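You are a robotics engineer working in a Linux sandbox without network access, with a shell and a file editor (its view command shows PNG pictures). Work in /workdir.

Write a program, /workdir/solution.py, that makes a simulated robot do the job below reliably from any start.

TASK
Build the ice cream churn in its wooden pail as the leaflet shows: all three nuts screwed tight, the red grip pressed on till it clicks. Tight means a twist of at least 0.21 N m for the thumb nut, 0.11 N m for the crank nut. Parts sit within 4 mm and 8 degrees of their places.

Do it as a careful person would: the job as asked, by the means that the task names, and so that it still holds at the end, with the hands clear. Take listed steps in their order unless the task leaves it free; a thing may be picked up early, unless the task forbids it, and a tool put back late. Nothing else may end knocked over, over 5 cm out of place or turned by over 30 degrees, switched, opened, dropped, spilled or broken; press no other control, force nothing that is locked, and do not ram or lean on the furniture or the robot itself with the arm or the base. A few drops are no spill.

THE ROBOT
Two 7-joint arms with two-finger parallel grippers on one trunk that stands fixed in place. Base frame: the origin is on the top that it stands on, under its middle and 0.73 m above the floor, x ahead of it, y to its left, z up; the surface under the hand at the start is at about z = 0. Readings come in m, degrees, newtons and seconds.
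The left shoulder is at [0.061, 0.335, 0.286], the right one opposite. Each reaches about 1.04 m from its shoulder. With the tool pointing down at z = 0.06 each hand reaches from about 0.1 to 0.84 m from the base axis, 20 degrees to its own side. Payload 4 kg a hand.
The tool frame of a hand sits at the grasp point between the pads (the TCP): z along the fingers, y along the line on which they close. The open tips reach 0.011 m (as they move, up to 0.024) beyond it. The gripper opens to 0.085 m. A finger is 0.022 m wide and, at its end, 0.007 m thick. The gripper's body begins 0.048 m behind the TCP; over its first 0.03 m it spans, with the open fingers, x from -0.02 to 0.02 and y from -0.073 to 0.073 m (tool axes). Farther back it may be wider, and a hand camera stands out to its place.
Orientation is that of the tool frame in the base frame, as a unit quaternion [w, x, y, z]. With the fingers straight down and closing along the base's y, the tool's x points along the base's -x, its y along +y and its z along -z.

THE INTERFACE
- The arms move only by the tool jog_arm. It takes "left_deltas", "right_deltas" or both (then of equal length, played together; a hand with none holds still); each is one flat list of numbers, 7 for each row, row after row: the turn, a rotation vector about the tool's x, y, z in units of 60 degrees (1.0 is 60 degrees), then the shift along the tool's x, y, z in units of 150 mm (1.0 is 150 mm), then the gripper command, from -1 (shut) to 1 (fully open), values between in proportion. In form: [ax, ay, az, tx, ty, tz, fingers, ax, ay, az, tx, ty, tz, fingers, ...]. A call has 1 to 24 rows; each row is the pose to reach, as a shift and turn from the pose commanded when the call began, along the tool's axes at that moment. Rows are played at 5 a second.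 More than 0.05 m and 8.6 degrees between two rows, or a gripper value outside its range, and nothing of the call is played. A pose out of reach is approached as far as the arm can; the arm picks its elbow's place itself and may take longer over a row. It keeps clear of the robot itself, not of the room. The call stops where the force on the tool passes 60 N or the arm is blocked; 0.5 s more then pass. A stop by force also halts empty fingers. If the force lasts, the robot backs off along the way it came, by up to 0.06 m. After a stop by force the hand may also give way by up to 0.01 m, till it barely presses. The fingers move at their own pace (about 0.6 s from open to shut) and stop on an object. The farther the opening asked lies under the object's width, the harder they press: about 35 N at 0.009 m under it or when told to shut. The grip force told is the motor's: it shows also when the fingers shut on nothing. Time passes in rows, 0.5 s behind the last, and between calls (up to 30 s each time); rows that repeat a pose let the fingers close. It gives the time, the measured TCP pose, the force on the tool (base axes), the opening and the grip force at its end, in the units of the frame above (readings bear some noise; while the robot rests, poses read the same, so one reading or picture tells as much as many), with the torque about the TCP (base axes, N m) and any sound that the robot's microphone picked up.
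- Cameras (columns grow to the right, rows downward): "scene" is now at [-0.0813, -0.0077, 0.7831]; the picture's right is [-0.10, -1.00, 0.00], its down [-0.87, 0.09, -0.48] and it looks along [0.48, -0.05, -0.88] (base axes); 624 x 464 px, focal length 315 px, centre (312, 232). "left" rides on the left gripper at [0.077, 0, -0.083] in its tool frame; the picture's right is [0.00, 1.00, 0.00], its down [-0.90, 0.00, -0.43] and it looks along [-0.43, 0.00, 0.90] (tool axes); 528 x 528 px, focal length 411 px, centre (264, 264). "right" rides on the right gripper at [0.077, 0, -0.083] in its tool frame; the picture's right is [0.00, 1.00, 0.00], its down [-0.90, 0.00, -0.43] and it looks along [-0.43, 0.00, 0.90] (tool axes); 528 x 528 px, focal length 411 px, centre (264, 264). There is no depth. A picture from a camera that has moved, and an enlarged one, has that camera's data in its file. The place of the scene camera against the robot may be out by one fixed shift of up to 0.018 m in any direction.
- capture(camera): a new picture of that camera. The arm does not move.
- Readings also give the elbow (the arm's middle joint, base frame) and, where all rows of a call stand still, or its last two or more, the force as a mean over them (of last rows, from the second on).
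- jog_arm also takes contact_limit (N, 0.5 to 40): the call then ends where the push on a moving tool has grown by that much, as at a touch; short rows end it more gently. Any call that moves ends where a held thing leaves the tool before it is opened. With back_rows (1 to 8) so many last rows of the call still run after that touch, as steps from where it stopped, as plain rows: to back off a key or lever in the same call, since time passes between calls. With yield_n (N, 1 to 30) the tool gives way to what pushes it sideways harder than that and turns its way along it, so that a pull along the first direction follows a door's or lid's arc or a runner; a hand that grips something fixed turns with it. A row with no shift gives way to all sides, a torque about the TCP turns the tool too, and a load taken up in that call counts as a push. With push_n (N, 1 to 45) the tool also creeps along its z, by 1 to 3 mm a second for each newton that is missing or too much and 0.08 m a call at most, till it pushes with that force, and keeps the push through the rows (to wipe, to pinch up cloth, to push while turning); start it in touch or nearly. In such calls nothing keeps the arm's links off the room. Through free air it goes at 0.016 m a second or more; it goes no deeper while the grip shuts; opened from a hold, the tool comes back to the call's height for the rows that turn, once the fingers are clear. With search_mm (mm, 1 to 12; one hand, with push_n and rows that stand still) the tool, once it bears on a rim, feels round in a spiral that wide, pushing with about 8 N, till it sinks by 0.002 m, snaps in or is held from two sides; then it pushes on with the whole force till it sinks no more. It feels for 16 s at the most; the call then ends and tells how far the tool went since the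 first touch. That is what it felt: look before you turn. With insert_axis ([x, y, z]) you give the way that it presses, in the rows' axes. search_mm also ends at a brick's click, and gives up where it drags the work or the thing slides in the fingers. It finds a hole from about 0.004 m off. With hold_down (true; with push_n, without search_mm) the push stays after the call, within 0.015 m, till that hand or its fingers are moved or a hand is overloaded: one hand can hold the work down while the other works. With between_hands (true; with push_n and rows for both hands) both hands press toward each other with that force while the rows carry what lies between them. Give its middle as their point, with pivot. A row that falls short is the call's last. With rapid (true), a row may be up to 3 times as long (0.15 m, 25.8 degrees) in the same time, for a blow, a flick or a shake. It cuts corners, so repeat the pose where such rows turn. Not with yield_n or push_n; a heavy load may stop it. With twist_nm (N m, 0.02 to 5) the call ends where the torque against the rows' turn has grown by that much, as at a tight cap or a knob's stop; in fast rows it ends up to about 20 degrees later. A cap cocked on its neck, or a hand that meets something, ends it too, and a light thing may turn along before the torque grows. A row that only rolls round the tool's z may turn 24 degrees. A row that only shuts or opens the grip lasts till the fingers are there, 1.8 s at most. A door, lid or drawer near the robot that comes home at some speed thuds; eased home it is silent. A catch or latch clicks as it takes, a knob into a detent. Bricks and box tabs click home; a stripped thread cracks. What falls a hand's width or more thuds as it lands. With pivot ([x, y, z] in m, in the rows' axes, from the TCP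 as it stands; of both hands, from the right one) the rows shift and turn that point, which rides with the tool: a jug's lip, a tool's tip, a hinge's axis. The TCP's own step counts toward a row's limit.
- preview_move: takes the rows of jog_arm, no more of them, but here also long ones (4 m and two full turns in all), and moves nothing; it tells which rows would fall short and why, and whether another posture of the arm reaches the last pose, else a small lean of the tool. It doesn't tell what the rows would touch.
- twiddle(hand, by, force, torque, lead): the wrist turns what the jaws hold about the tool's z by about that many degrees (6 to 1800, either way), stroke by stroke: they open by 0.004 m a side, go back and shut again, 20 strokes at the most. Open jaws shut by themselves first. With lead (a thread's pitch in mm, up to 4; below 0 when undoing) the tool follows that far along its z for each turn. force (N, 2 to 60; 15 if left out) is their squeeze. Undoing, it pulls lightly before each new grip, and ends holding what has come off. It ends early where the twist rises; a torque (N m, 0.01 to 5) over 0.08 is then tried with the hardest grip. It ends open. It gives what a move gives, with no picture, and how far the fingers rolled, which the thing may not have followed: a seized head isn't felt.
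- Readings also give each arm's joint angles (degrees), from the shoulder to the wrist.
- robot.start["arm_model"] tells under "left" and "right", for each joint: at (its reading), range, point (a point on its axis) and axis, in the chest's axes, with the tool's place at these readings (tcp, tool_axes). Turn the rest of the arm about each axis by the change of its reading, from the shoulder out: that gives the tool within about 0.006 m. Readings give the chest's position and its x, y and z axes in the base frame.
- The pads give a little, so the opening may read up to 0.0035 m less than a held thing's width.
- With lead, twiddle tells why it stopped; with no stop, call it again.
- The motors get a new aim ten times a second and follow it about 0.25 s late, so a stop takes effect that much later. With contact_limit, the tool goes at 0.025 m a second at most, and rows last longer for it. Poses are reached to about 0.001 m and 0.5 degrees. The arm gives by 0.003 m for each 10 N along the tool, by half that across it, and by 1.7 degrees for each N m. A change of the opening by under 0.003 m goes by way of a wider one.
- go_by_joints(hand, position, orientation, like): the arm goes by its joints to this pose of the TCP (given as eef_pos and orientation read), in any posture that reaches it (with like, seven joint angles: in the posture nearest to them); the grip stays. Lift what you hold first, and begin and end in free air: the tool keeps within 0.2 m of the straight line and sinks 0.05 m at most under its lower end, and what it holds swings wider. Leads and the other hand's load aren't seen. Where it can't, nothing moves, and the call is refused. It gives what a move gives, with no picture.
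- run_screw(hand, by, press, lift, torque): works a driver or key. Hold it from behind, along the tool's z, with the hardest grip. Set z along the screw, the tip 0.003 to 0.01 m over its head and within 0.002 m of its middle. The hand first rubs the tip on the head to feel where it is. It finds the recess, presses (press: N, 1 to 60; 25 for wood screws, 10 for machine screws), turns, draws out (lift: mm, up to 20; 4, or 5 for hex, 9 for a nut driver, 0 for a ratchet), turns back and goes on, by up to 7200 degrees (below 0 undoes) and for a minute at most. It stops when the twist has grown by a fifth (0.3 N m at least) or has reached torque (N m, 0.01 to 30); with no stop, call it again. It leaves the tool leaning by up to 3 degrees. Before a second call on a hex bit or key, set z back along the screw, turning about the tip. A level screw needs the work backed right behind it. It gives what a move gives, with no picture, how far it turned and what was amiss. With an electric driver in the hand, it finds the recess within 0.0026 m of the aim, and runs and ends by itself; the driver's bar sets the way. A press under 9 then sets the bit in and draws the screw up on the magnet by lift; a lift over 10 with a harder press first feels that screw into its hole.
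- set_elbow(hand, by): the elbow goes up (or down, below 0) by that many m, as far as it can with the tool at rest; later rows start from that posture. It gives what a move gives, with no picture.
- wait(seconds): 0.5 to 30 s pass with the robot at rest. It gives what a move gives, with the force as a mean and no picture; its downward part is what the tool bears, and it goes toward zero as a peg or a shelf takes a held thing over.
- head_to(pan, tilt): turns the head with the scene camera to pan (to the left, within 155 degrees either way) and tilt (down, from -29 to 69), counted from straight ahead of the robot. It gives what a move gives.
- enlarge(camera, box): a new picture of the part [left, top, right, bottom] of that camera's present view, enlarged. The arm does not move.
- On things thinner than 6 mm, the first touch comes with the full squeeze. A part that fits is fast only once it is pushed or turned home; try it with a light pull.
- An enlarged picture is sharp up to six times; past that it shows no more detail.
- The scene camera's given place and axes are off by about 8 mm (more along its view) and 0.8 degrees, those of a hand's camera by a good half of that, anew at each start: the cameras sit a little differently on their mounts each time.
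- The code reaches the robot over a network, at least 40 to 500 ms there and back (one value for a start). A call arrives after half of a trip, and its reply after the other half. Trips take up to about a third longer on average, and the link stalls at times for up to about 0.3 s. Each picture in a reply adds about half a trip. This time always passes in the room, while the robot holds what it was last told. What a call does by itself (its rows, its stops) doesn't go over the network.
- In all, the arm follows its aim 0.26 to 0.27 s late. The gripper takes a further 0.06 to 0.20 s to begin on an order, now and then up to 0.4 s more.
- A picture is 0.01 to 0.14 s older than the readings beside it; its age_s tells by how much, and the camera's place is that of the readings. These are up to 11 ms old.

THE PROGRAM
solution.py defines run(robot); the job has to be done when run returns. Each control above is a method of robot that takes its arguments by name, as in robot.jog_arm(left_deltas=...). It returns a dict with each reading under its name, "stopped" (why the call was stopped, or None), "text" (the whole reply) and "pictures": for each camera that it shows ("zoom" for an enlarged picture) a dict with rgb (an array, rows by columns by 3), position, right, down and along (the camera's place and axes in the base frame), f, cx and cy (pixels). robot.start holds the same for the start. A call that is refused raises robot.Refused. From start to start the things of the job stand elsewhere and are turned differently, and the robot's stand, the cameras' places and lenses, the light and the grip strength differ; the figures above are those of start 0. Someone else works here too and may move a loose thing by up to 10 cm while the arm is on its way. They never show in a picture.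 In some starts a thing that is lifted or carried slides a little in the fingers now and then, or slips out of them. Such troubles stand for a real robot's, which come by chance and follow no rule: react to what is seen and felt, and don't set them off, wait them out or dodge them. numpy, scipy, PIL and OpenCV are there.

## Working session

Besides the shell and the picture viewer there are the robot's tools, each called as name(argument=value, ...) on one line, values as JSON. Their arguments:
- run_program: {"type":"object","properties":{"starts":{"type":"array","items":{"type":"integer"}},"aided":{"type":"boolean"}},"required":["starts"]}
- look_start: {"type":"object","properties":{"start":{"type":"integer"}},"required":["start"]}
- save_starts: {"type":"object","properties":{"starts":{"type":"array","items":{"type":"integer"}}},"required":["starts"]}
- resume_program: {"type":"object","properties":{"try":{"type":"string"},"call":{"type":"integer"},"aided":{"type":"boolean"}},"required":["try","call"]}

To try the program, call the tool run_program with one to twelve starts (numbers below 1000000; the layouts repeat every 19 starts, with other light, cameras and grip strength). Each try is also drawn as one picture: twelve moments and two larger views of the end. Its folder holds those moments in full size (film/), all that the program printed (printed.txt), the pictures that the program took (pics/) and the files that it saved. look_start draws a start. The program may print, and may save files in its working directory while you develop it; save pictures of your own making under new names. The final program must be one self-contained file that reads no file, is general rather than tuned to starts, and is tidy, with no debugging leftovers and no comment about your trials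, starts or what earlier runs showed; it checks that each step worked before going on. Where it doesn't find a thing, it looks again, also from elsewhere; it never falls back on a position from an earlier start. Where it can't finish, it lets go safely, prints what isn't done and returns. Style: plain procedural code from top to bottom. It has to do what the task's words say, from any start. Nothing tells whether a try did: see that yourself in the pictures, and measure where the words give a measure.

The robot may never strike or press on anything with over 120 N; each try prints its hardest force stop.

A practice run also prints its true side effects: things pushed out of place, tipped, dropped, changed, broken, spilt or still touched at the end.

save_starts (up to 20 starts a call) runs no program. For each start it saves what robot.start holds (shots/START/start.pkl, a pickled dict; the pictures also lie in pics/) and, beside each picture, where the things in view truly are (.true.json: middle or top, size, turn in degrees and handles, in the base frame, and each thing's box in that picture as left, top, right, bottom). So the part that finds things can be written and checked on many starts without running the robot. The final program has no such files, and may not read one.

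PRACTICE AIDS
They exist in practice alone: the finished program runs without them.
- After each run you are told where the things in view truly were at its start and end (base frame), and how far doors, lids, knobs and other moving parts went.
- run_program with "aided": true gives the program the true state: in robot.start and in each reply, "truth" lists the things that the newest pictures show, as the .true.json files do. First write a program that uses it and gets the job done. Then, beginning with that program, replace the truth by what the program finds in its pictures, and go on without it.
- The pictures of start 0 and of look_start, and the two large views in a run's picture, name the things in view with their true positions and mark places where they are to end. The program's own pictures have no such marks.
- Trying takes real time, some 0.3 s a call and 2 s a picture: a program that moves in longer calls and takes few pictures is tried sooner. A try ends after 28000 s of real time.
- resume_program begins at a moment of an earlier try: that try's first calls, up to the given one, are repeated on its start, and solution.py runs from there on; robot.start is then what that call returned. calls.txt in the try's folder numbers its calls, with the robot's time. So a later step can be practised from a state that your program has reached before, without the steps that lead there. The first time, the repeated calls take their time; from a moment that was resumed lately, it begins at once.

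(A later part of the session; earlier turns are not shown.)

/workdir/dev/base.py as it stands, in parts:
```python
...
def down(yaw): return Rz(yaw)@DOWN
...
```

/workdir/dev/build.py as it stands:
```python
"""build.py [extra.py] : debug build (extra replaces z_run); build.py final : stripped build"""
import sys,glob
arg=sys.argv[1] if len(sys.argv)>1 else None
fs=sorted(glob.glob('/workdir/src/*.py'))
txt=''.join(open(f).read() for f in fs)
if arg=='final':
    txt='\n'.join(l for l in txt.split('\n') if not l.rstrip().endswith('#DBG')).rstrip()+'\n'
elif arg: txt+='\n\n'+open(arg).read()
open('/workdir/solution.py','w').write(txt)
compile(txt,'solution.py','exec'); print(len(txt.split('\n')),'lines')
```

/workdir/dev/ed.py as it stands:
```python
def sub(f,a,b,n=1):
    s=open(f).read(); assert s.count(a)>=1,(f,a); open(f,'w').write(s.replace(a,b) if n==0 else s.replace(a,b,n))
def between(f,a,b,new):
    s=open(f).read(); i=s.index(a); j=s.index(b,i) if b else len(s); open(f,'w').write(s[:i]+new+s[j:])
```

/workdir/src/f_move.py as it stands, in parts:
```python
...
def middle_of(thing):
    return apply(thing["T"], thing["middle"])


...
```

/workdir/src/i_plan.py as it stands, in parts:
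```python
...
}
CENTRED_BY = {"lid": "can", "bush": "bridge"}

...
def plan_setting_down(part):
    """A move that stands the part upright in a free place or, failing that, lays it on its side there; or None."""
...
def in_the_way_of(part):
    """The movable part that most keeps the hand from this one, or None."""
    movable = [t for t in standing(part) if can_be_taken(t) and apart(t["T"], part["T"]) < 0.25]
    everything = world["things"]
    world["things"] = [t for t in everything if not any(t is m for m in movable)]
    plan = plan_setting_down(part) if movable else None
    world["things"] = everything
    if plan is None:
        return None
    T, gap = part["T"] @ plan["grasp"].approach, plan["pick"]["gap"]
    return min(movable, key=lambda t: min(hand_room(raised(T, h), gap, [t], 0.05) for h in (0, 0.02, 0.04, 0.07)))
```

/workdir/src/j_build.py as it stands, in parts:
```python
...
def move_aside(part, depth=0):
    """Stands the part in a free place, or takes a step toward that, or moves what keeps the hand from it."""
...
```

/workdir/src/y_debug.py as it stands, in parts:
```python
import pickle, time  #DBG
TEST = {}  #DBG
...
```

```bash
cd /workdir; python3 - <<'E'
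exec(open('dev/ed.py').read())
sub('src/j_build.py','''    if plan is None:
        return move_aside(max(parts, key=lambda t: middle_of(t)[2]))
''','''    if plan is None:
        return move_aside(max(parts, key=lambda t: middle_of(t)[2]))
    if plan["cost"] > AWKWARD and (plan_setting_down(plan["part"]) or plan)["cost"] < plan["cost"] - 5:
        return move_aside(plan["part"])
''')
sub('src/i_plan.py','''CENTRED_BY =''','''AWKWARD = 16
CENTRED_BY =''')
E
python3 dev/build.py
```

```text
2281 lines
```

run_program(starts=[42,52,20,56], aided=true)

```text
start 42: the program ran to its end; ended at 698 s after 185 calls; force stops 0; side effects: none; picture: runs/034_start42/film.png
truly, at the start (base frame, m): churn pail middle [0.189, -0.055, 0.089], turned 8.0 degrees; freezer pack middle [0.347, -0.044, 0.048], turned 108.0 degrees; freezer pack middle [0.405, 0.02, 0.048], turned -122.0 degrees; freezer pack middle [0.361, -0.128, 0.048], turned 5.0 degrees; freezer pack middle [0.424, -0.14, 0.048], turned 123.0 degrees; freezer pack middle [0.464, -0.029, 0.048], turned -69.0 degrees; freezer pack middle [0.559, 0.242, 0.048], turned 20.0 degrees; scraper slat middle [0.397, 0.289, 0.054], turned -22.0 degrees; scraper slat middle [0.382, 0.252, 0.054], turned -22.0 degrees; churn can middle [0.22, 0.138, 0.054], turned 91.0 degrees; churn dasher middle [0.41, 0.141, 0.093], turned -70.0 degrees; can lid middle [0.338, -0.346, 0.014], turned -73.0 degrees; churn bridge middle [0.284, -0.217, 0.008], turned -1.0 degrees; bearing bush middle [0.147, 0.365, 0.01], turned 176.0 degrees; thumb nut middle [0.313, 0.146, 0.009], turned 179.0 degrees; thumb nut middle [0.005, 0.107, 0.009], turned -6.0 degrees
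truly, at the end (base frame, m): churn pail middle [0.189, -0.055, 0.089], turned 8.0 degrees; freezer pack middle [0.347, -0.044, 0.048], turned 108.0 degrees; freezer pack middle [0.138, -0.094, 0.06], turned -50.0 degrees; freezer pack middle [0.197, -0.119, 0.06], turned 8.0 degrees; freezer pack middle [0.129, -0.029, 0.073], turned 68.0 degrees; freezer pack middle [0.464, -0.029, 0.048], turned -69.0 degrees; freezer pack middle [0.559, 0.242, 0.048], turned 20.0 degrees; scraper slat middle [0.397, 0.289, 0.054], turned -22.0 degrees; scraper slat middle [0.382, 0.252, 0.054], turned -22.0 degrees; churn can middle [0.22, 0.138, 0.054], turned 91.0 degrees; churn dasher middle [0.41, 0.141, 0.093], turned -70.0 degrees; can lid middle [0.338, -0.346, 0.014], turned -73.0 degrees; churn bridge middle [0.284, -0.217, 0.008], turned -1.0 degrees; bearing bush middle [0.147, 0.365, 0.01], turned 176.0 degrees; thumb nut middle [0.313, 0.146, 0.009], turned 179.0 degrees; thumb nut middle [0.005, 0.107, 0.009], turned -6.0 degrees
solution.py:1771: UserWarning: Gimbal lock detected. Setting third angle to zero since it is not possible to uniquely determine all angles.
  score, T = best_pose(kind, views, centre, radius, places_for(kind))
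solution.py:1777: UserWarning: Gimbal lock detected. Setting third angle to zero since it is not possible to uniquely determine all angles.
  score, T = best_pose(kind, close, points.mean(0), 0.04, places_for(kind))
Not finished: no progress

start 52: the program ran to its end; ended at 1185 s after 512 calls; force stops 0; side effects: none; picture: runs/034_start52/film.png
truly, at the start (base frame, m): churn pail middle [0.33, 0.0, 0.089], turned -90.0 degrees; freezer pack middle [0.322, 0.254, 0.048], turned -52.0 degrees; freezer pack middle [0.46, -0.012, 0.048], turned -83.0 degrees; freezer pack middle [0.509, -0.073, 0.048], turned -108.0 degrees; freezer pack middle [0.345, 0.155, 0.048], turned 85.0 degrees; freezer pack middle [0.172, 0.09, 0.048], turned 133.0 degrees; freezer pack middle [0.468, -0.156, 0.048], turned 99.0 degrees; scraper slat middle [0.454, 0.32, 0.054], turned 8.0 degrees; scraper slat middle [0.459, 0.28, 0.054], turned 8.0 degrees; churn can middle [0.202, 0.231, 0.054], turned -97.0 degrees; churn dasher middle [0.464, 0.18, 0.093], turned -98.0 degrees; can lid middle [0.372, -0.302, 0.014], turned -104.0 degrees; churn bridge middle [0.147, -0.139, 0.008], turned -69.0 degrees; bearing bush middle [0.335, 0.386, 0.01], turned 21.0 degrees; churn crank middle [0.502, -0.361, 0.023], turned 91.0 degrees; thumb nut middle [0.273, 0.34, 0.009], turned 79.0 degrees
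truly, at the end (base frame, m): churn pail middle [0.33, 0.0, 0.089], turned -90.0 degrees; freezer pack middle [0.265, 0.0, 0.06], turned -90.0 degrees; freezer pack middle [0.362, 0.056, 0.06], turned 149.0 degrees; freezer pack middle [0.297, -0.056, 0.06], turned 149.0 degrees; freezer pack middle [0.395, 0.0, 0.06], turned 90.0 degrees; freezer pack middle [0.299, 0.056, 0.06], turned 30.0 degrees; freezer pack middle [0.362, -0.055, 0.06], turned 29.0 degrees; churn can middle [0.331, 0.0, 0.066], turned -113.0 degrees; churn dasher middle [0.331, 0.001, 0.109], turned 50.0 degrees; can lid middle [0.331, 0.0, 0.126], turned -53.0 degrees; churn bridge middle [0.33, 0.0, 0.158], turned -90.0 degrees; bearing bush middle [0.407, 0.288, 0.01], turned -72.0 degrees; thumb nut middle [0.33, 0.101, 0.174], turned 45.0 degrees; thumb nut middle [0.33, -0.101, 0.174], turned -123.0 degrees; crank nut middle [0.209, -0.38, 0.012], turned 173.0 degrees; crank grip middle [0.226, -0.29, 0.023], turned 171.0 degrees
solution.py:1771: UserWarning: Gimbal lock detected. Setting third angle to zero since it is not possible to uniquely determine all angles.
  score, T = best_pose(kind, views, centre, radius, places_for(kind))
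solution.py:1777: UserWarning: Gimbal lock detected. Setting third angle to zero since it is not possible to uniquely determine all angles.
  score, T = best_pose(kind, close, points.mean(0), 0.04, places_for(kind))
Not finished: no progress

start 20: the program ran to its end; ended at 2322 s after 818 calls; force stops 0; side effects: churn crank is still touched; picture: runs/034_start20/film.png
truly, at the start (base frame, m): churn pail middle [0.336, -0.101, 0.089], turned -90.0 degrees; freezer pack middle [0.483, -0.026, 0.048], turned -94.0 degrees; freezer pack middle [0.475, -0.079, 0.048], turned -173.0 degrees; freezer pack middle [0.479, 0.043, 0.048], turned 42.0 degrees; freezer pack middle [0.494, -0.155, 0.048], turned -140.0 degrees; freezer pack middle [0.502, -0.43, 0.048], turned 136.0 degrees; freezer pack middle [0.49, -0.228, 0.048], turned -69.0 degrees; scraper slat middle [0.37, 0.283, 0.054], turned -22.0 degrees; scraper slat middle [0.355, 0.246, 0.054], turned -22.0 degrees; churn can middle [0.28, 0.133, 0.054], turned -160.0 degrees; churn dasher middle [0.515, 0.198, 0.093], turned -44.0 degrees; can lid middle [0.309, -0.384, 0.014], turned -96.0 degrees; churn bridge middle [0.335, -0.259, 0.008], turned 3.0 degrees; bearing bush middle [0.412, 0.091, 0.01], turned 124.0 degrees; churn crank middle [0.187, -0.354, 0.023], turned -47.0 degrees; thumb nut middle [0.165, 0.016, 0.009], turned -171.0 degrees
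truly, at the end (base frame, m): churn pail middle [0.337, -0.101, 0.089], turned -90.0 degrees; freezer pack middle [0.305, -0.044, 0.06], turned -150.0 degrees; freezer pack middle [0.402, -0.101, 0.06], turned -89.0 degrees; freezer pack middle [0.303, -0.157, 0.06], turned -30.0 degrees; freezer pack middle [0.272, -0.1, 0.06], turned -91.0 degrees; freezer pack middle [0.368, -0.157, 0.06], turned -150.0 degrees; freezer pack middle [0.369, -0.044, 0.06], turned -30.0 degrees; churn can middle [0.337, -0.1, 0.066], turned -174.0 degrees; churn dasher middle [0.337, -0.1, 0.109], turned 44.0 degrees; can lid middle [0.336, -0.1, 0.126], turned -40.0 degrees; churn bridge middle [0.336, -0.101, 0.158], turned 90.0 degrees; bearing bush middle [0.337, -0.1, 0.163], turned 109.0 degrees; churn crank middle [0.363, -0.109, 0.243], turned -18.0 degrees; thumb nut middle [0.336, -0.202, 0.174], turned 157.0 degrees; thumb nut middle [0.338, 0.0, 0.174], turned 175.0 degrees; crank nut middle [0.407, -0.453, 0.012], turned -46.0 degrees
solution.py:1771: UserWarning: Gimbal lock detected. Setting third angle to zero since it is not possible to uniquely determine all angles.
  score, T = best_pose(kind, views, centre, radius, places_for(kind))
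solution.py:1777: UserWarning: Gimbal lock detected. Setting third angle to zero since it is not possible to uniquely determine all angles.
  score, T = best_pose(kind, close, points.mean(0), 0.04, places_for(kind))
Not finished: no progress

start 56: the program ran to its end; ended at 1015 s after 422 calls; force stops 0; side effects: none; picture: runs/034_start56/film.png
truly, at the start (base frame, m): churn pail middle [0.219, -0.474, 0.089], turned 178.0 degrees; freezer pack middle [0.323, -0.127, 0.048], turned -137.0 degrees; freezer pack middle [0.513, -0.687, 0.048], turned 78.0 degrees; freezer pack middle [0.346, -0.25, 0.048], turned 155.0 degrees; freezer pack middle [0.375, -0.434, 0.048], turned -113.0 degrees; freezer pack middle [0.476, -0.462, 0.048], turned -117.0 degrees; scraper slat middle [0.545, -0.196, 0.054], turned -3.0 degrees; scraper slat middle [0.543, -0.236, 0.054], turned -3.0 degrees; churn can middle [0.188, -0.292, 0.054], turned 8.0 degrees; churn dasher middle [0.465, -0.325, 0.093], turned -90.0 degrees; can lid middle [0.297, -0.767, 0.014], turned -68.0 degrees; churn bridge middle [0.457, -0.655, 0.008], turned -89.0 degrees; bearing bush middle [0.197, -0.138, 0.01], turned -97.0 degrees; churn crank middle [0.105, -0.708, 0.023], turned -81.0 degrees; thumb nut middle [0.323, -0.328, 0.009], turned 161.0 degrees; thumb nut middle [0.06, -0.228, 0.009], turned -76.0 degrees
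truly, at the end (base frame, m): churn pail middle [0.22, -0.474, 0.089], turned 177.0 degrees; freezer pack middle [0.223, -0.41, 0.06], turned 177.0 degrees; freezer pack middle [0.275, -0.508, 0.06], turned -124.0 degrees; freezer pack middle [0.218, -0.539, 0.06], turned 178.0 degrees; freezer pack middle [0.278, -0.444, 0.06], turned 118.0 degrees; scraper slat middle [0.444, -0.327, 0.003], turned 90.0 degrees; scraper slat middle [0.198, -0.454, 0.066], turned 138.0 degrees; churn can middle [0.221, -0.475, 0.066], turned -1.0 degrees; churn dasher middle [0.221, -0.475, 0.109], turned 138.0 degrees; can lid middle [0.297, -0.767, 0.014], turned -68.0 degrees; churn bridge middle [0.457, -0.655, 0.008], turned -89.0 degrees; bearing bush middle [0.197, -0.138, 0.01], turned -97.0 degrees; churn crank middle [0.105, -0.708, 0.023], turned -81.0 degrees; thumb nut middle [0.323, -0.328, 0.009], turned 161.0 degrees; thumb nut middle [0.06, -0.228, 0.009], turned -76.0 degrees; crank nut middle [0.289, -0.88, 0.012], turned -119.0 degrees
solution.py:1771: UserWarning: Gimbal lock detected. Setting third angle to zero since it is not possible to uniquely determine all angles.
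  score, T = best_pose(kind, views, centre, radius, places_for(kind))
solution.py:1777: UserWarning: Gimbal lock detected. Setting third angle to zero since it is not possible to uniquely determine all angles.
  score, T = best_pose(kind, close, points.mean(0), 0.04, places_for(kind))
solution.py:2007: UserWarning: Gimbal lock detected. Setting third angle to zero since it is not possible to uniquely determine all angles.
  get_ready_for(plan)
Not finished: no progress
```

```bash
cd /workdir; sed -i 's/^import pickle, time  #DBG/import pickle, time, warnings; warnings.simplefilter("ignore")  #DBG/' src/y_debug.py
cat > dev/tl <<'E'
#!/bin/sh
# tl run [width] : troubles and recovery only
dev/lg $1 . 400 | awk '/PLAN/{p=$1" "$2" "$3" "$4" "$5" "$6; if ($0 !~ /to \[[^]]*\] \[[^]]*\]/ ) {}; if (t) {print p; t=0}; last=p} /TROUBLE/{print "   after", last; print; t=1} /hint|close |FOUND|SLID| turn /{print}' | sed 's/the right arm was stopped on its way//; s/the left arm was stopped on its way//' | uniq | cut -c1-${2:-125}
E
chmod +x dev/tl; for r in 42 52 20 56; do echo "== $r"; dev/tl 034_start$r | grep -v SLID | head -24; done
```

```text
== 42
   after [49 149s] PLAN pack right 3.5
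[56 169s] TROUBLE the pack is not properly between the fingers
[64 179s] hint pack 0.84 [ 362. -128.3 -0. ] [2.7 0. 0. ]
[70 201s] close pack v 66 0.91 [ 361.9 -127.4 0. ] [4.2 0. 0. ]
[70 201s] FOUND pack loose [ 361.9 -127.4 0. ] [4.2 0. 0. ]
[70 201s] PLAN pack right 3.5
   after [85 239s] PLAN pack right 7.3
[102 275s] TROUBLE the pack is not where it was
[109 286s] hint pack 0.83 [131.5 -30.5 24.7] [65.7 0.7 -4.2]
[115 304s] close pack v 111 0.71 [126.5 -26.9 114.3] [ 67.2 1. 175.6]
[115 304s] FOUND pack loose [126.5 -26.9 114.3] [ 67.2 1. 175.6]
   after [85 239s] PLAN pack right 7.3
[115 304s] TROUBLE the pack cannot be reached
   after [85 239s] PLAN pack right 7.3
[122 344s] TROUBLE the pack cannot be reached
   after [85 239s] PLAN pack right 7.3
[129 384s] TROUBLE the pack cannot be reached
   after [85 239s] PLAN pack right 7.3
[136 423s] TROUBLE the pack cannot be reached
   after [85 239s] PLAN pack right 7.3
[143 462s] TROUBLE the pack cannot be reached
   after [85 239s] PLAN pack right 7.3
[150 501s] TROUBLE the pack cannot be reached
   after [85 239s] PLAN pack right 7.3
== 52
   after [93 226s] PLAN pack right 3.1
[100 245s] TROUBLE the pack is not properly between the fingers
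[109 256s] hint pack 0.93 [346.3 154.6 0. ] [83.9 0. 0. ]
[115 275s] close pack v 111 0.94 [345.8 154.4 0. ] [82.3 0. 0. ]
[115 275s] FOUND pack loose [345.8 154.4 0. ] [82.3 0. 0. ]
[115 275s] PLAN pack right 3.1
   after [418 1030s] PLAN bush right 2.8
[426 1049s] TROUBLE : stopped: the held thing left the tool; the commanded pose is now the measured one
[434 1060s] hint bush 0.89 [406.7 287.8 17.7] [135.9 1.9 176.2]
[441 1084s] close bush v 437 0.93 [408.7 287.6 20.3] [ 20. 2.2 -179.3]
[441 1084s] FOUND bush loose [408.7 287.6 20.3] [ 20. 2.2 -179.3]
   after [418 1030s] PLAN bush right 2.8
[441 1084s] TROUBLE the bush cannot be reached
   after [418 1030s] PLAN bush right 2.8
[449 1104s] TROUBLE the bush cannot be reached
   after [418 1030s] PLAN bush right 2.8
[456 1112s] TROUBLE the bush cannot be reached
   after [418 1030s] PLAN bush right 2.8
[463 1121s] TROUBLE the bush cannot be reached
   after [418 1030s] PLAN bush right 2.8
[470 1130s] TROUBLE the bush cannot be reached
   after [418 1030s] PLAN bush right 2.8
[477 1138s] TROUBLE the bush cannot be reached
   after [418 1030s] PLAN bush right 2.8
== 20
   after [121 318s] PLAN can right 0.9
[129 340s] TROUBLE the can is not properly between the fingers
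[137 352s] hint can 0.88 [253.3 146.1 108.3] [-175.3 0. -180. ]
[144 381s] close can v 140 0.98 [253.1 145.9 0. ] [0. 0. 0.]
[144 381s] FOUND can loose [253.1 145.9 0. ] [0. 0. 0.]
[144 381s] PLAN can right 0.9
[430 1149s] turn dasher v 426 -66
   after [430 1149s] PLAN crank right 5.8
[447 1186s] TROUBLE the crank is not where it was
[454 1197s] hint crank 0.63 [ 367. -121.5 176. ] [-14.4 73.5 128. ]
[460 1218s] close crank v 456 0.71 [ 377.7 -136.5 204.1] [ 110.4 72.1 -111.7]
[460 1218s] FOUND crank loose [ 377.7 -136.5 204.1] [ 110.4 72.1 -111.7]
[466 1236s] turn dasher v 462 54
[466 1236s] PLAN crank right 13.2
   after [466 1236s] PLAN crank right 13.2
[469 1248s] TROUBLE the crank is not where it was
[476 1262s] hint crank 0.61 [ 365.3 -118.2 175.6] [ 14.5 72.2 157.8]
[482 1280s] close crank v 478 0.59 [ 371.1 -127.8 155.6] [165.3 56.1 -73.1]
[491 1295s] hint crank 0.58 [ 365.4 -120.5 168. ] [-30.4 73.6 107.5]
[497 1315s] close crank v 493 0.65 [ 363.3 -143.4 154.2] [176.3 56.2 112.4]
[512 1342s] hint crank 0.64 [ 366.5 -136.9 178.7] [-125.1 -65.5 84.2]
[518 1366s] close crank v 514 0.75 [ 363.8 -115.2 181.9] [-87.2 69.2 32.3]
[518 1366s] FOUND crank loose [ 363.8 -115.2 181.9] [-87.2 69.2 32.3]
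[524 1383s] turn dasher v 520 24
== 56
   after [186 430s] PLAN slat right 4.1
[195 450s] TROUBLE : stopped: the held thing left the tool; the commanded pose is now the measured one
[202 460s] hint slat 0.99 [ 492.5 -439.2 2.1] [152.2 0. 90. ]
[208 481s] close slat v 204 1.0 [ 493. -439.6 2.1] [152. 0. 90.]
[208 481s] FOUND slat loose [ 493. -439.6 2.1] [152. 0. 90.]
[208 481s] PLAN slat right 5.1
   after [208 481s] PLAN slat right 5.1
[214 502s] TROUBLE the slat is not properly between the fingers
[222 514s] hint slat 0.99 [ 535.5 -358.5 2.1] [-29.1 0. 90. ]
[228 534s] close slat v 224 1.0 [ 536.3 -358.1 2.1] [-29.4 0. 90. ]
[228 534s] FOUND slat loose [ 536.3 -358.1 2.1] [-29.4 0. 90. ]
[228 534s] PLAN slat right 5.1
   after [228 534s] PLAN slat right 5.1
[234 554s] TROUBLE the slat is not properly between the fingers
[242 565s] hint slat 1.0 [ 534.6 -358. 2.1] [-29.2 0. 90. ]
[248 583s] close slat v 244 0.98 [ 535.2 -357.9 2.1] [-29.7 0. 90. ]
[248 583s] FOUND slat loose [ 535.2 -357.9 2.1] [-29.7 0. 90. ]
[248 583s] PLAN slat right 5.1
   after [248 583s] PLAN slat right 5.1
[254 604s] TROUBLE the slat is not properly between the fingers
[262 616s] hint slat 0.99 [ 533.2 -357.4 2.1] [-30.1 0. 90. ]
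[268 633s] close slat v 264 1.0 [ 533.7 -357.5 2.1] [-30.2 0. 90. ]
[268 633s] FOUND slat loose [ 533.7 -357.5 2.1] [-30.2 0. 90. ]
[268 633s] PLAN slat right 5.1
```

```bash
cd /workdir; ls; wc -l src/*.py; ls runs | tail -20
```

```text
dev
pics
runs
shots
solution.py
src
src_bak1
src_bak2
start0
states
view
    81 src/a_head.py
    64 src/b_parts.py
    99 src/c_geom.py
   139 src/d_fit.py
   231 src/e_robot.py
   191 src/f_move.py
   315 src/g_search.py
   246 src/h_survey.py
   300 src/i_plan.py
   524 src/j_build.py
    18 src/y_debug.py
    72 src/z_run.py
  2280 total
029_start16
029_start3
030_start20
030_start22
030_start31
030_start35
031_start31
032_start31
033_start40
033_start42
033_start43
033_start45
033_start48
033_start52
033_start55
033_start56
034_start20
034_start42
034_start52
034_start56
```

```bash
cd /workdir; cat src/a_head.py src/b_parts.py src/c_geom.py
```

```text
"""Builds the ice cream churn in its pail, step by step as the leaflet shows.

Lengths are in metres and angles in degrees. A pose is a 4 x 4 matrix in the base frame.
"""
import collections
import functools
import itertools

import cv2
import numpy as np
from scipy.ndimage import gaussian_filter
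from scipy.optimize import least_squares
from scipy.spatial import ConvexHull
from scipy.spatial.transform import Rotation

# ---------------------------------------------------------------- poses

UP = np.array([0.0, 0.0, 1.0])


def pose(position=(0, 0, 0), yaw=0.0, pitch=0.0, roll=0.0):
    T = np.eye(4)
    T[:3, :3] = Rotation.from_euler("ZYX", [yaw, pitch, roll], degrees=True).as_matrix()
    T[:3, 3] = position
    return T


def twist(x):
    """The pose made of the shift x[:3] and the rotation vector x[3:] (radians)."""
    T = np.eye(4)
    T[:3, :3] = Rotation.from_rotvec(x[3:6]).as_matrix()
    T[:3, 3] = x[:3]
    return T


def inverse(T):
    return np.linalg.inv(T)


def apply(T, points):
    return np.asarray(points, float) @ T[:3, :3].T + T[:3, 3]


def shifted(T, by):
    out = T.copy()
    out[:3, 3] += by
    return out


def raised(T, height):
    return shifted(T, height * UP)


def norm(v):
    return np.linalg.norm(v, axis=-1)


def wrap(angle, period=360.0):
    return (angle + period / 2) % period - period / 2


def bearing(v):
    return float(np.degrees(np.arctan2(v[1], v[0])))


def yaw_of(T):
    return bearing(T[:3, 0])


def tilt_of(T):
    return float(np.degrees(np.arccos(np.clip(T[2, 2], -1, 1))))


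def turn_between(A, B):
    return float(np.degrees(Rotation.from_matrix(A[:3, :3].T @ B[:3, :3]).magnitude()))


def apart(A, B):
    return float(norm(A[:3, 3] - B[:3, 3]))


# ---------------------------------------------------------------- the parts
# Sizes are written in millimetres. A part's frame is at the middle of its foot, z up.
# show names the edges that pictures are expected to have: top, bottom, sides, hole's top, hole's low end.


def box(x, y, length, width, z0, z1, show="tbs"):
    return dict(kind="box", x=x / 1e3, y=y / 1e3, a=length / 2e3, b=width / 2e3, z0=z0 / 1e3, z1=z1 / 1e3, show=show)


def drum(x, y, across, z0, z1, show="tbs", bore=0.0, top=None):
    return dict(kind="drum", x=x / 1e3, y=y / 1e3, r=across / 2e3, top=(top or across) / 2e3, bore=bore / 2e3,
                z0=z0 / 1e3, z1=z1 / 1e3, show=show)


PAIL = [drum(0, 0, 179.5, 0, 92, "th", bore=162), drum(0, 0, 170, 0, 12, ""), drum(0, 0, 107, 12, 26, "thl", bore=100)]
for side in (-1, 1):
    PAIL += [box(101 * side, 0, 23, 37.3, 0, 149.8), drum(101 * side, 0, 7.8, 149.8, 177, "bs"),
             drum(101 * side, 0, 7.8, 177, 178.3, "t", top=5.8)]
DASHER = [drum(0, 0, 14, 8, 154, "ts"), box(0, 0, 11, 7, 154, 170.5, "sb"), drum(0, 0, 5.6, 170.5, 184.5, "s"),
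          drum(0, 0, 5.6, 184.5, 186, "t", top=4), box(0, 0, 10, 90, 0, 8.3),
          box(0, 0, 38, 10, 65, 74, "t"), box(0, 0, 38, 10, 0, 16, "")]
for side in (-1, 1):
    DASHER += [box(31.7 * side, 0, 25.8, 14, 64.5, 74.5), box(31.7 * side, 0, 25.8, 14, 0, 16.5, "ts")]
SHAPES = {
    "pail": PAIL,
    "pack": [box(0, 0, 44.6, 20.6, 0, 90), drum(0, 0, 14, 90, 95)],
    "can": [drum(0, 0, 96.6, 0, 108.3, "tbsh", bore=93), drum(0, 0, 93, 0, 4, "t")],
    "dasher": DASHER,
    "holder": [box(0, 0, 48, 80, 0, 28.3)],
    "slat": [box(0, 0, 19.7, 4.2, 0, 92)],
    "lid": [drum(0, 0, 106, 0, 11), drum(0, 0, 29.7, 11, 27, "tbsh", bore=15.5)],
    "bridge": [box(0, 0, 240, 37.7, 0, 15), drum(0, 0, 21.4, 15, 15, "t"),
               drum(101, 0, 9.4, 15, 15, "t"), drum(-101, 0, 9.4, 15, 15, "t")],
    "thumb nut": [drum(0, 0, 28.9, 5.8, 18.2, "tbsh", bore=9), drum(0, 0, 16, 0, 5.8, "", bore=9)],
    "bush": [drum(0, 0, 29.9, 12.7, 19, "tbsh", bore=15), drum(0, 0, 18, 0, 12.7, "bs", bore=15)],
    "crank": [box(0, 0, 27.8, 25.7, 0, 15.5), box(43.6, 0, 59.4, 17.5, 0, 9), box(0, 0, 12, 8, 15.5, 15.5, "t"),
              drum(62, 0, 7.9, 9, 45, "bs"), drum(62, 0, 7.9, 45, 46, "t", top=5.5)],
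    "crank nut": [drum(0, 0, 27.4, 5.8, 18.8), drum(0, 0, 26, 18.8, 21.8, "t", top=22),
                  drum(0, 0, 22, 21.8, 24, "", top=11), drum(0, 0, 16, 0, 5.8, "")],
    "grip": [drum(0, 0, 17.3, 0, 24, "bs", top=24), drum(0, 0, 24, 24, 37.3, "ts"),
             drum(0, 0, 24, 37.3, 42.7, "ts", top=20), drum(0, 0, 20, 42.7, 45.8, "", top=10)],
    "rack": [box(0, 0, 192, 48.5, 0, 33)] + [box(x, 0, 3, 10, 33, 101, "s") for x in range(-80, 81, 32)],
    "mould": [drum(0, 0, 23, 0, 50, "bs", top=36), drum(0, 0, 42, 50, 53, "t"), drum(0, 0, 38, 53, 76, "tsh", bore=32)],
}


def reach_of_tips(gap):
    """How far the fingertips lie beyond the TCP at this opening."""
    return 0.024 - 0.0572 * (0.9945 - np.sqrt(1 - (gap / 0.1144 - 0.1045) ** 2))


def hand_solids(gap):
    """The gripper and wrist in the tool frame; the pads come first."""
    g, t = gap * 500, reach_of_tips(gap) * 1000
    solids = [box(0, side * (g + 3.5), 22, 7, t - 38, t) for side in (-1, 1)]
    for side in (-1, 1):
        elbow = 48 - 0.35 * g
        solids += [box(0, side * (g + 11), 22, 8, t - 40, t - 6), box(0, side * (g + 19.5), 36, 33, t - 58, t - 39),
                   box(0, side * (g + 3 + elbow / 2), 38, elbow, -50, t - 58)]
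    return solids + [box(0, 0, 40, 128 + 0.6 * g, -104, -48), drum(0, 0, 78, -260, -103),
                     box(-45, 0, 23, 40, -121, -85), box(82, 0, 37, 27, -121, -86), box(50, 0, 30, 12, -128, -104),
                     box(55, 0, 50, 96, -173, -145)]


# ---------------------------------------------------------------- solids: edges, hiding, distance


def edges_of(solids, eye, spacing):
    """Points on the creases and outlines of the solids as seen from eye, with their directions."""
    points, tangents = [np.zeros((0, 3))], [np.zeros((0, 3))]

    def line(a, b):
        a, b = np.array(a, float), np.array(b, float)
        n = int(norm(b - a) / spacing) + 1
        points.append(a + np.outer(0.08 + 0.84 * (np.arange(n) + 0.5) / n, b - a))
        tangents.append(np.tile((b - a) / norm(b - a), (n, 1)))

    def circle(x, y, r, z):
        a = np.linspace(0, 2 * np.pi, 4 * max(4, int(1.6 * r / spacing)), endpoint=False)
        points.append(np.c_[x + r * np.cos(a), y + r * np.sin(a), z + 0 * a])
        tangents.append(np.c_[-np.sin(a), np.cos(a), 0 * a])

    for s in solids:
        x, y, z0, z1, show = s["x"], s["y"], s["z0"], s["z1"], s["show"]
        if s["kind"] == "box":
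            corners = [(x + i * s["a"], y + j * s["b"]) for i, j in ((1, 1), (-1, 1), (-1, -1), (1, -1))]
            for p, q in zip(corners, corners[1:] + corners[:1]):
                for letter, a, b in (("t", (*p, z1), (*q, z1)), ("b", (*p, z0), (*q, z0)), ("s", (*p, z0), (*p, z1))):
                    if letter in show:
                        line(a, b)
            continue
        for letter, r, z in (("t", s["top"], z1), ("b", s["r"], z0), ("h", s["bore"], z1), ("l", s["bore"], z0)):
            if letter in show:
                circle(x, y, r, z)
        away = np.hypot(eye[0] - x, eye[1] - y)
        r_eye = s["r"] + (s["top"] - s["r"]) * (eye[2] - z0) / max(z1 - z0, 1e-9)
        if "s" in show and away > abs(r_eye):
            for side in (-1, 1):
                a = np.arctan2(eye[1] - y, eye[0] - x) + side * np.arccos(r_eye / away)
                line((x + s["r"] * np.cos(a), y + s["r"] * np.sin(a), z0),
                     (x + s["top"] * np.cos(a), y + s["top"] * np.sin(a), z1))
    return np.vstack(points), np.vstack(tangents)


def corners_of(s):
    """Points whose hull is the solid."""
    if s["kind"] == "box":
        return np.array([(s["x"] + i * s["a"], s["y"] + j * s["b"], z)
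                         for i in (-1, 1) for j in (-1, 1) for z in (s["z0"], s["z1"])])
    return np.array([(s["x"] + r * np.cos(a), s["y"] + r * np.sin(a), z)
                     for a in np.arange(20) * np.pi / 10 for r, z in ((s["r"], s["z0"]), (s["top"], s["z1"]))])


def hidden_by(solids, points, eye, grow=-0.0002):
    """Which of the points have one of the solids between them and the eye."""
    ray = eye - points
    ray = np.where(np.abs(ray) < 1e-9, 1e-9, ray)
    hidden = np.zeros(len(points), bool)

    def slab(axis, low, high):
        a, b = (low - grow - points[:, axis]) / ray[:, axis], (high + grow - points[:, axis]) / ray[:, axis]
        return np.minimum(a, b), np.maximum(a, b)

    def column(x, y, r):
        px, py = points[:, 0] - x, points[:, 1] - y
        a = ray[:, 0] ** 2 + ray[:, 1] ** 2
        b = (px * ray[:, 0] + py * ray[:, 1]) / a
        root = np.sqrt(np.maximum(b * b - (px * px + py * py - r * r) / a, 0))
        return -b - root, -b + root

    for s in solids:
        if s["z1"] == s["z0"]:
            continue
        if s["kind"] == "box":
            spans = [slab(0, s["x"] - s["a"], s["x"] + s["a"]), slab(1, s["y"] - s["b"], s["y"] + s["b"])]
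        else:
            spans = [column(s["x"], s["y"], min(s["r"], s["top"]) + grow)]
        spans.append(slab(2, s["z0"], s["z1"]))
        enter = np.maximum(np.max([span[0] for span in spans], axis=0), 0)
        leave = np.minimum(np.min([span[1] for span in spans], axis=0), 1)
        through = leave > enter + 1e-7
        if s.get("bore"):
            a, b = column(s["x"], s["y"], s["bore"] - grow)
            through &= (enter < a) | (leave > b)
        hidden |= through
    return hidden


def distance_to(solids, points):
    """How far each point is from the nearest solid; below zero inside one."""
    best = np.full(len(points), np.inf)
    for s in solids:
        dx, dy = np.abs(points[:, 0] - s["x"]), np.abs(points[:, 1] - s["y"])
        dz = np.maximum(s["z0"] - points[:, 2], points[:, 2] - s["z1"])
        if s["kind"] == "box":
            d = np.array([dx - s["a"], dy - s["b"], dz])
        else:
            r = np.hypot(dx, dy)
            d = np.array([np.maximum(r - max(s["r"], s["top"]), s["bore"] - r if s["bore"] else -1.0), dz])
        best = np.minimum(best, np.sqrt((np.maximum(d, 0) ** 2).sum(0)) + np.minimum(d.max(0), 0))
    return best
```

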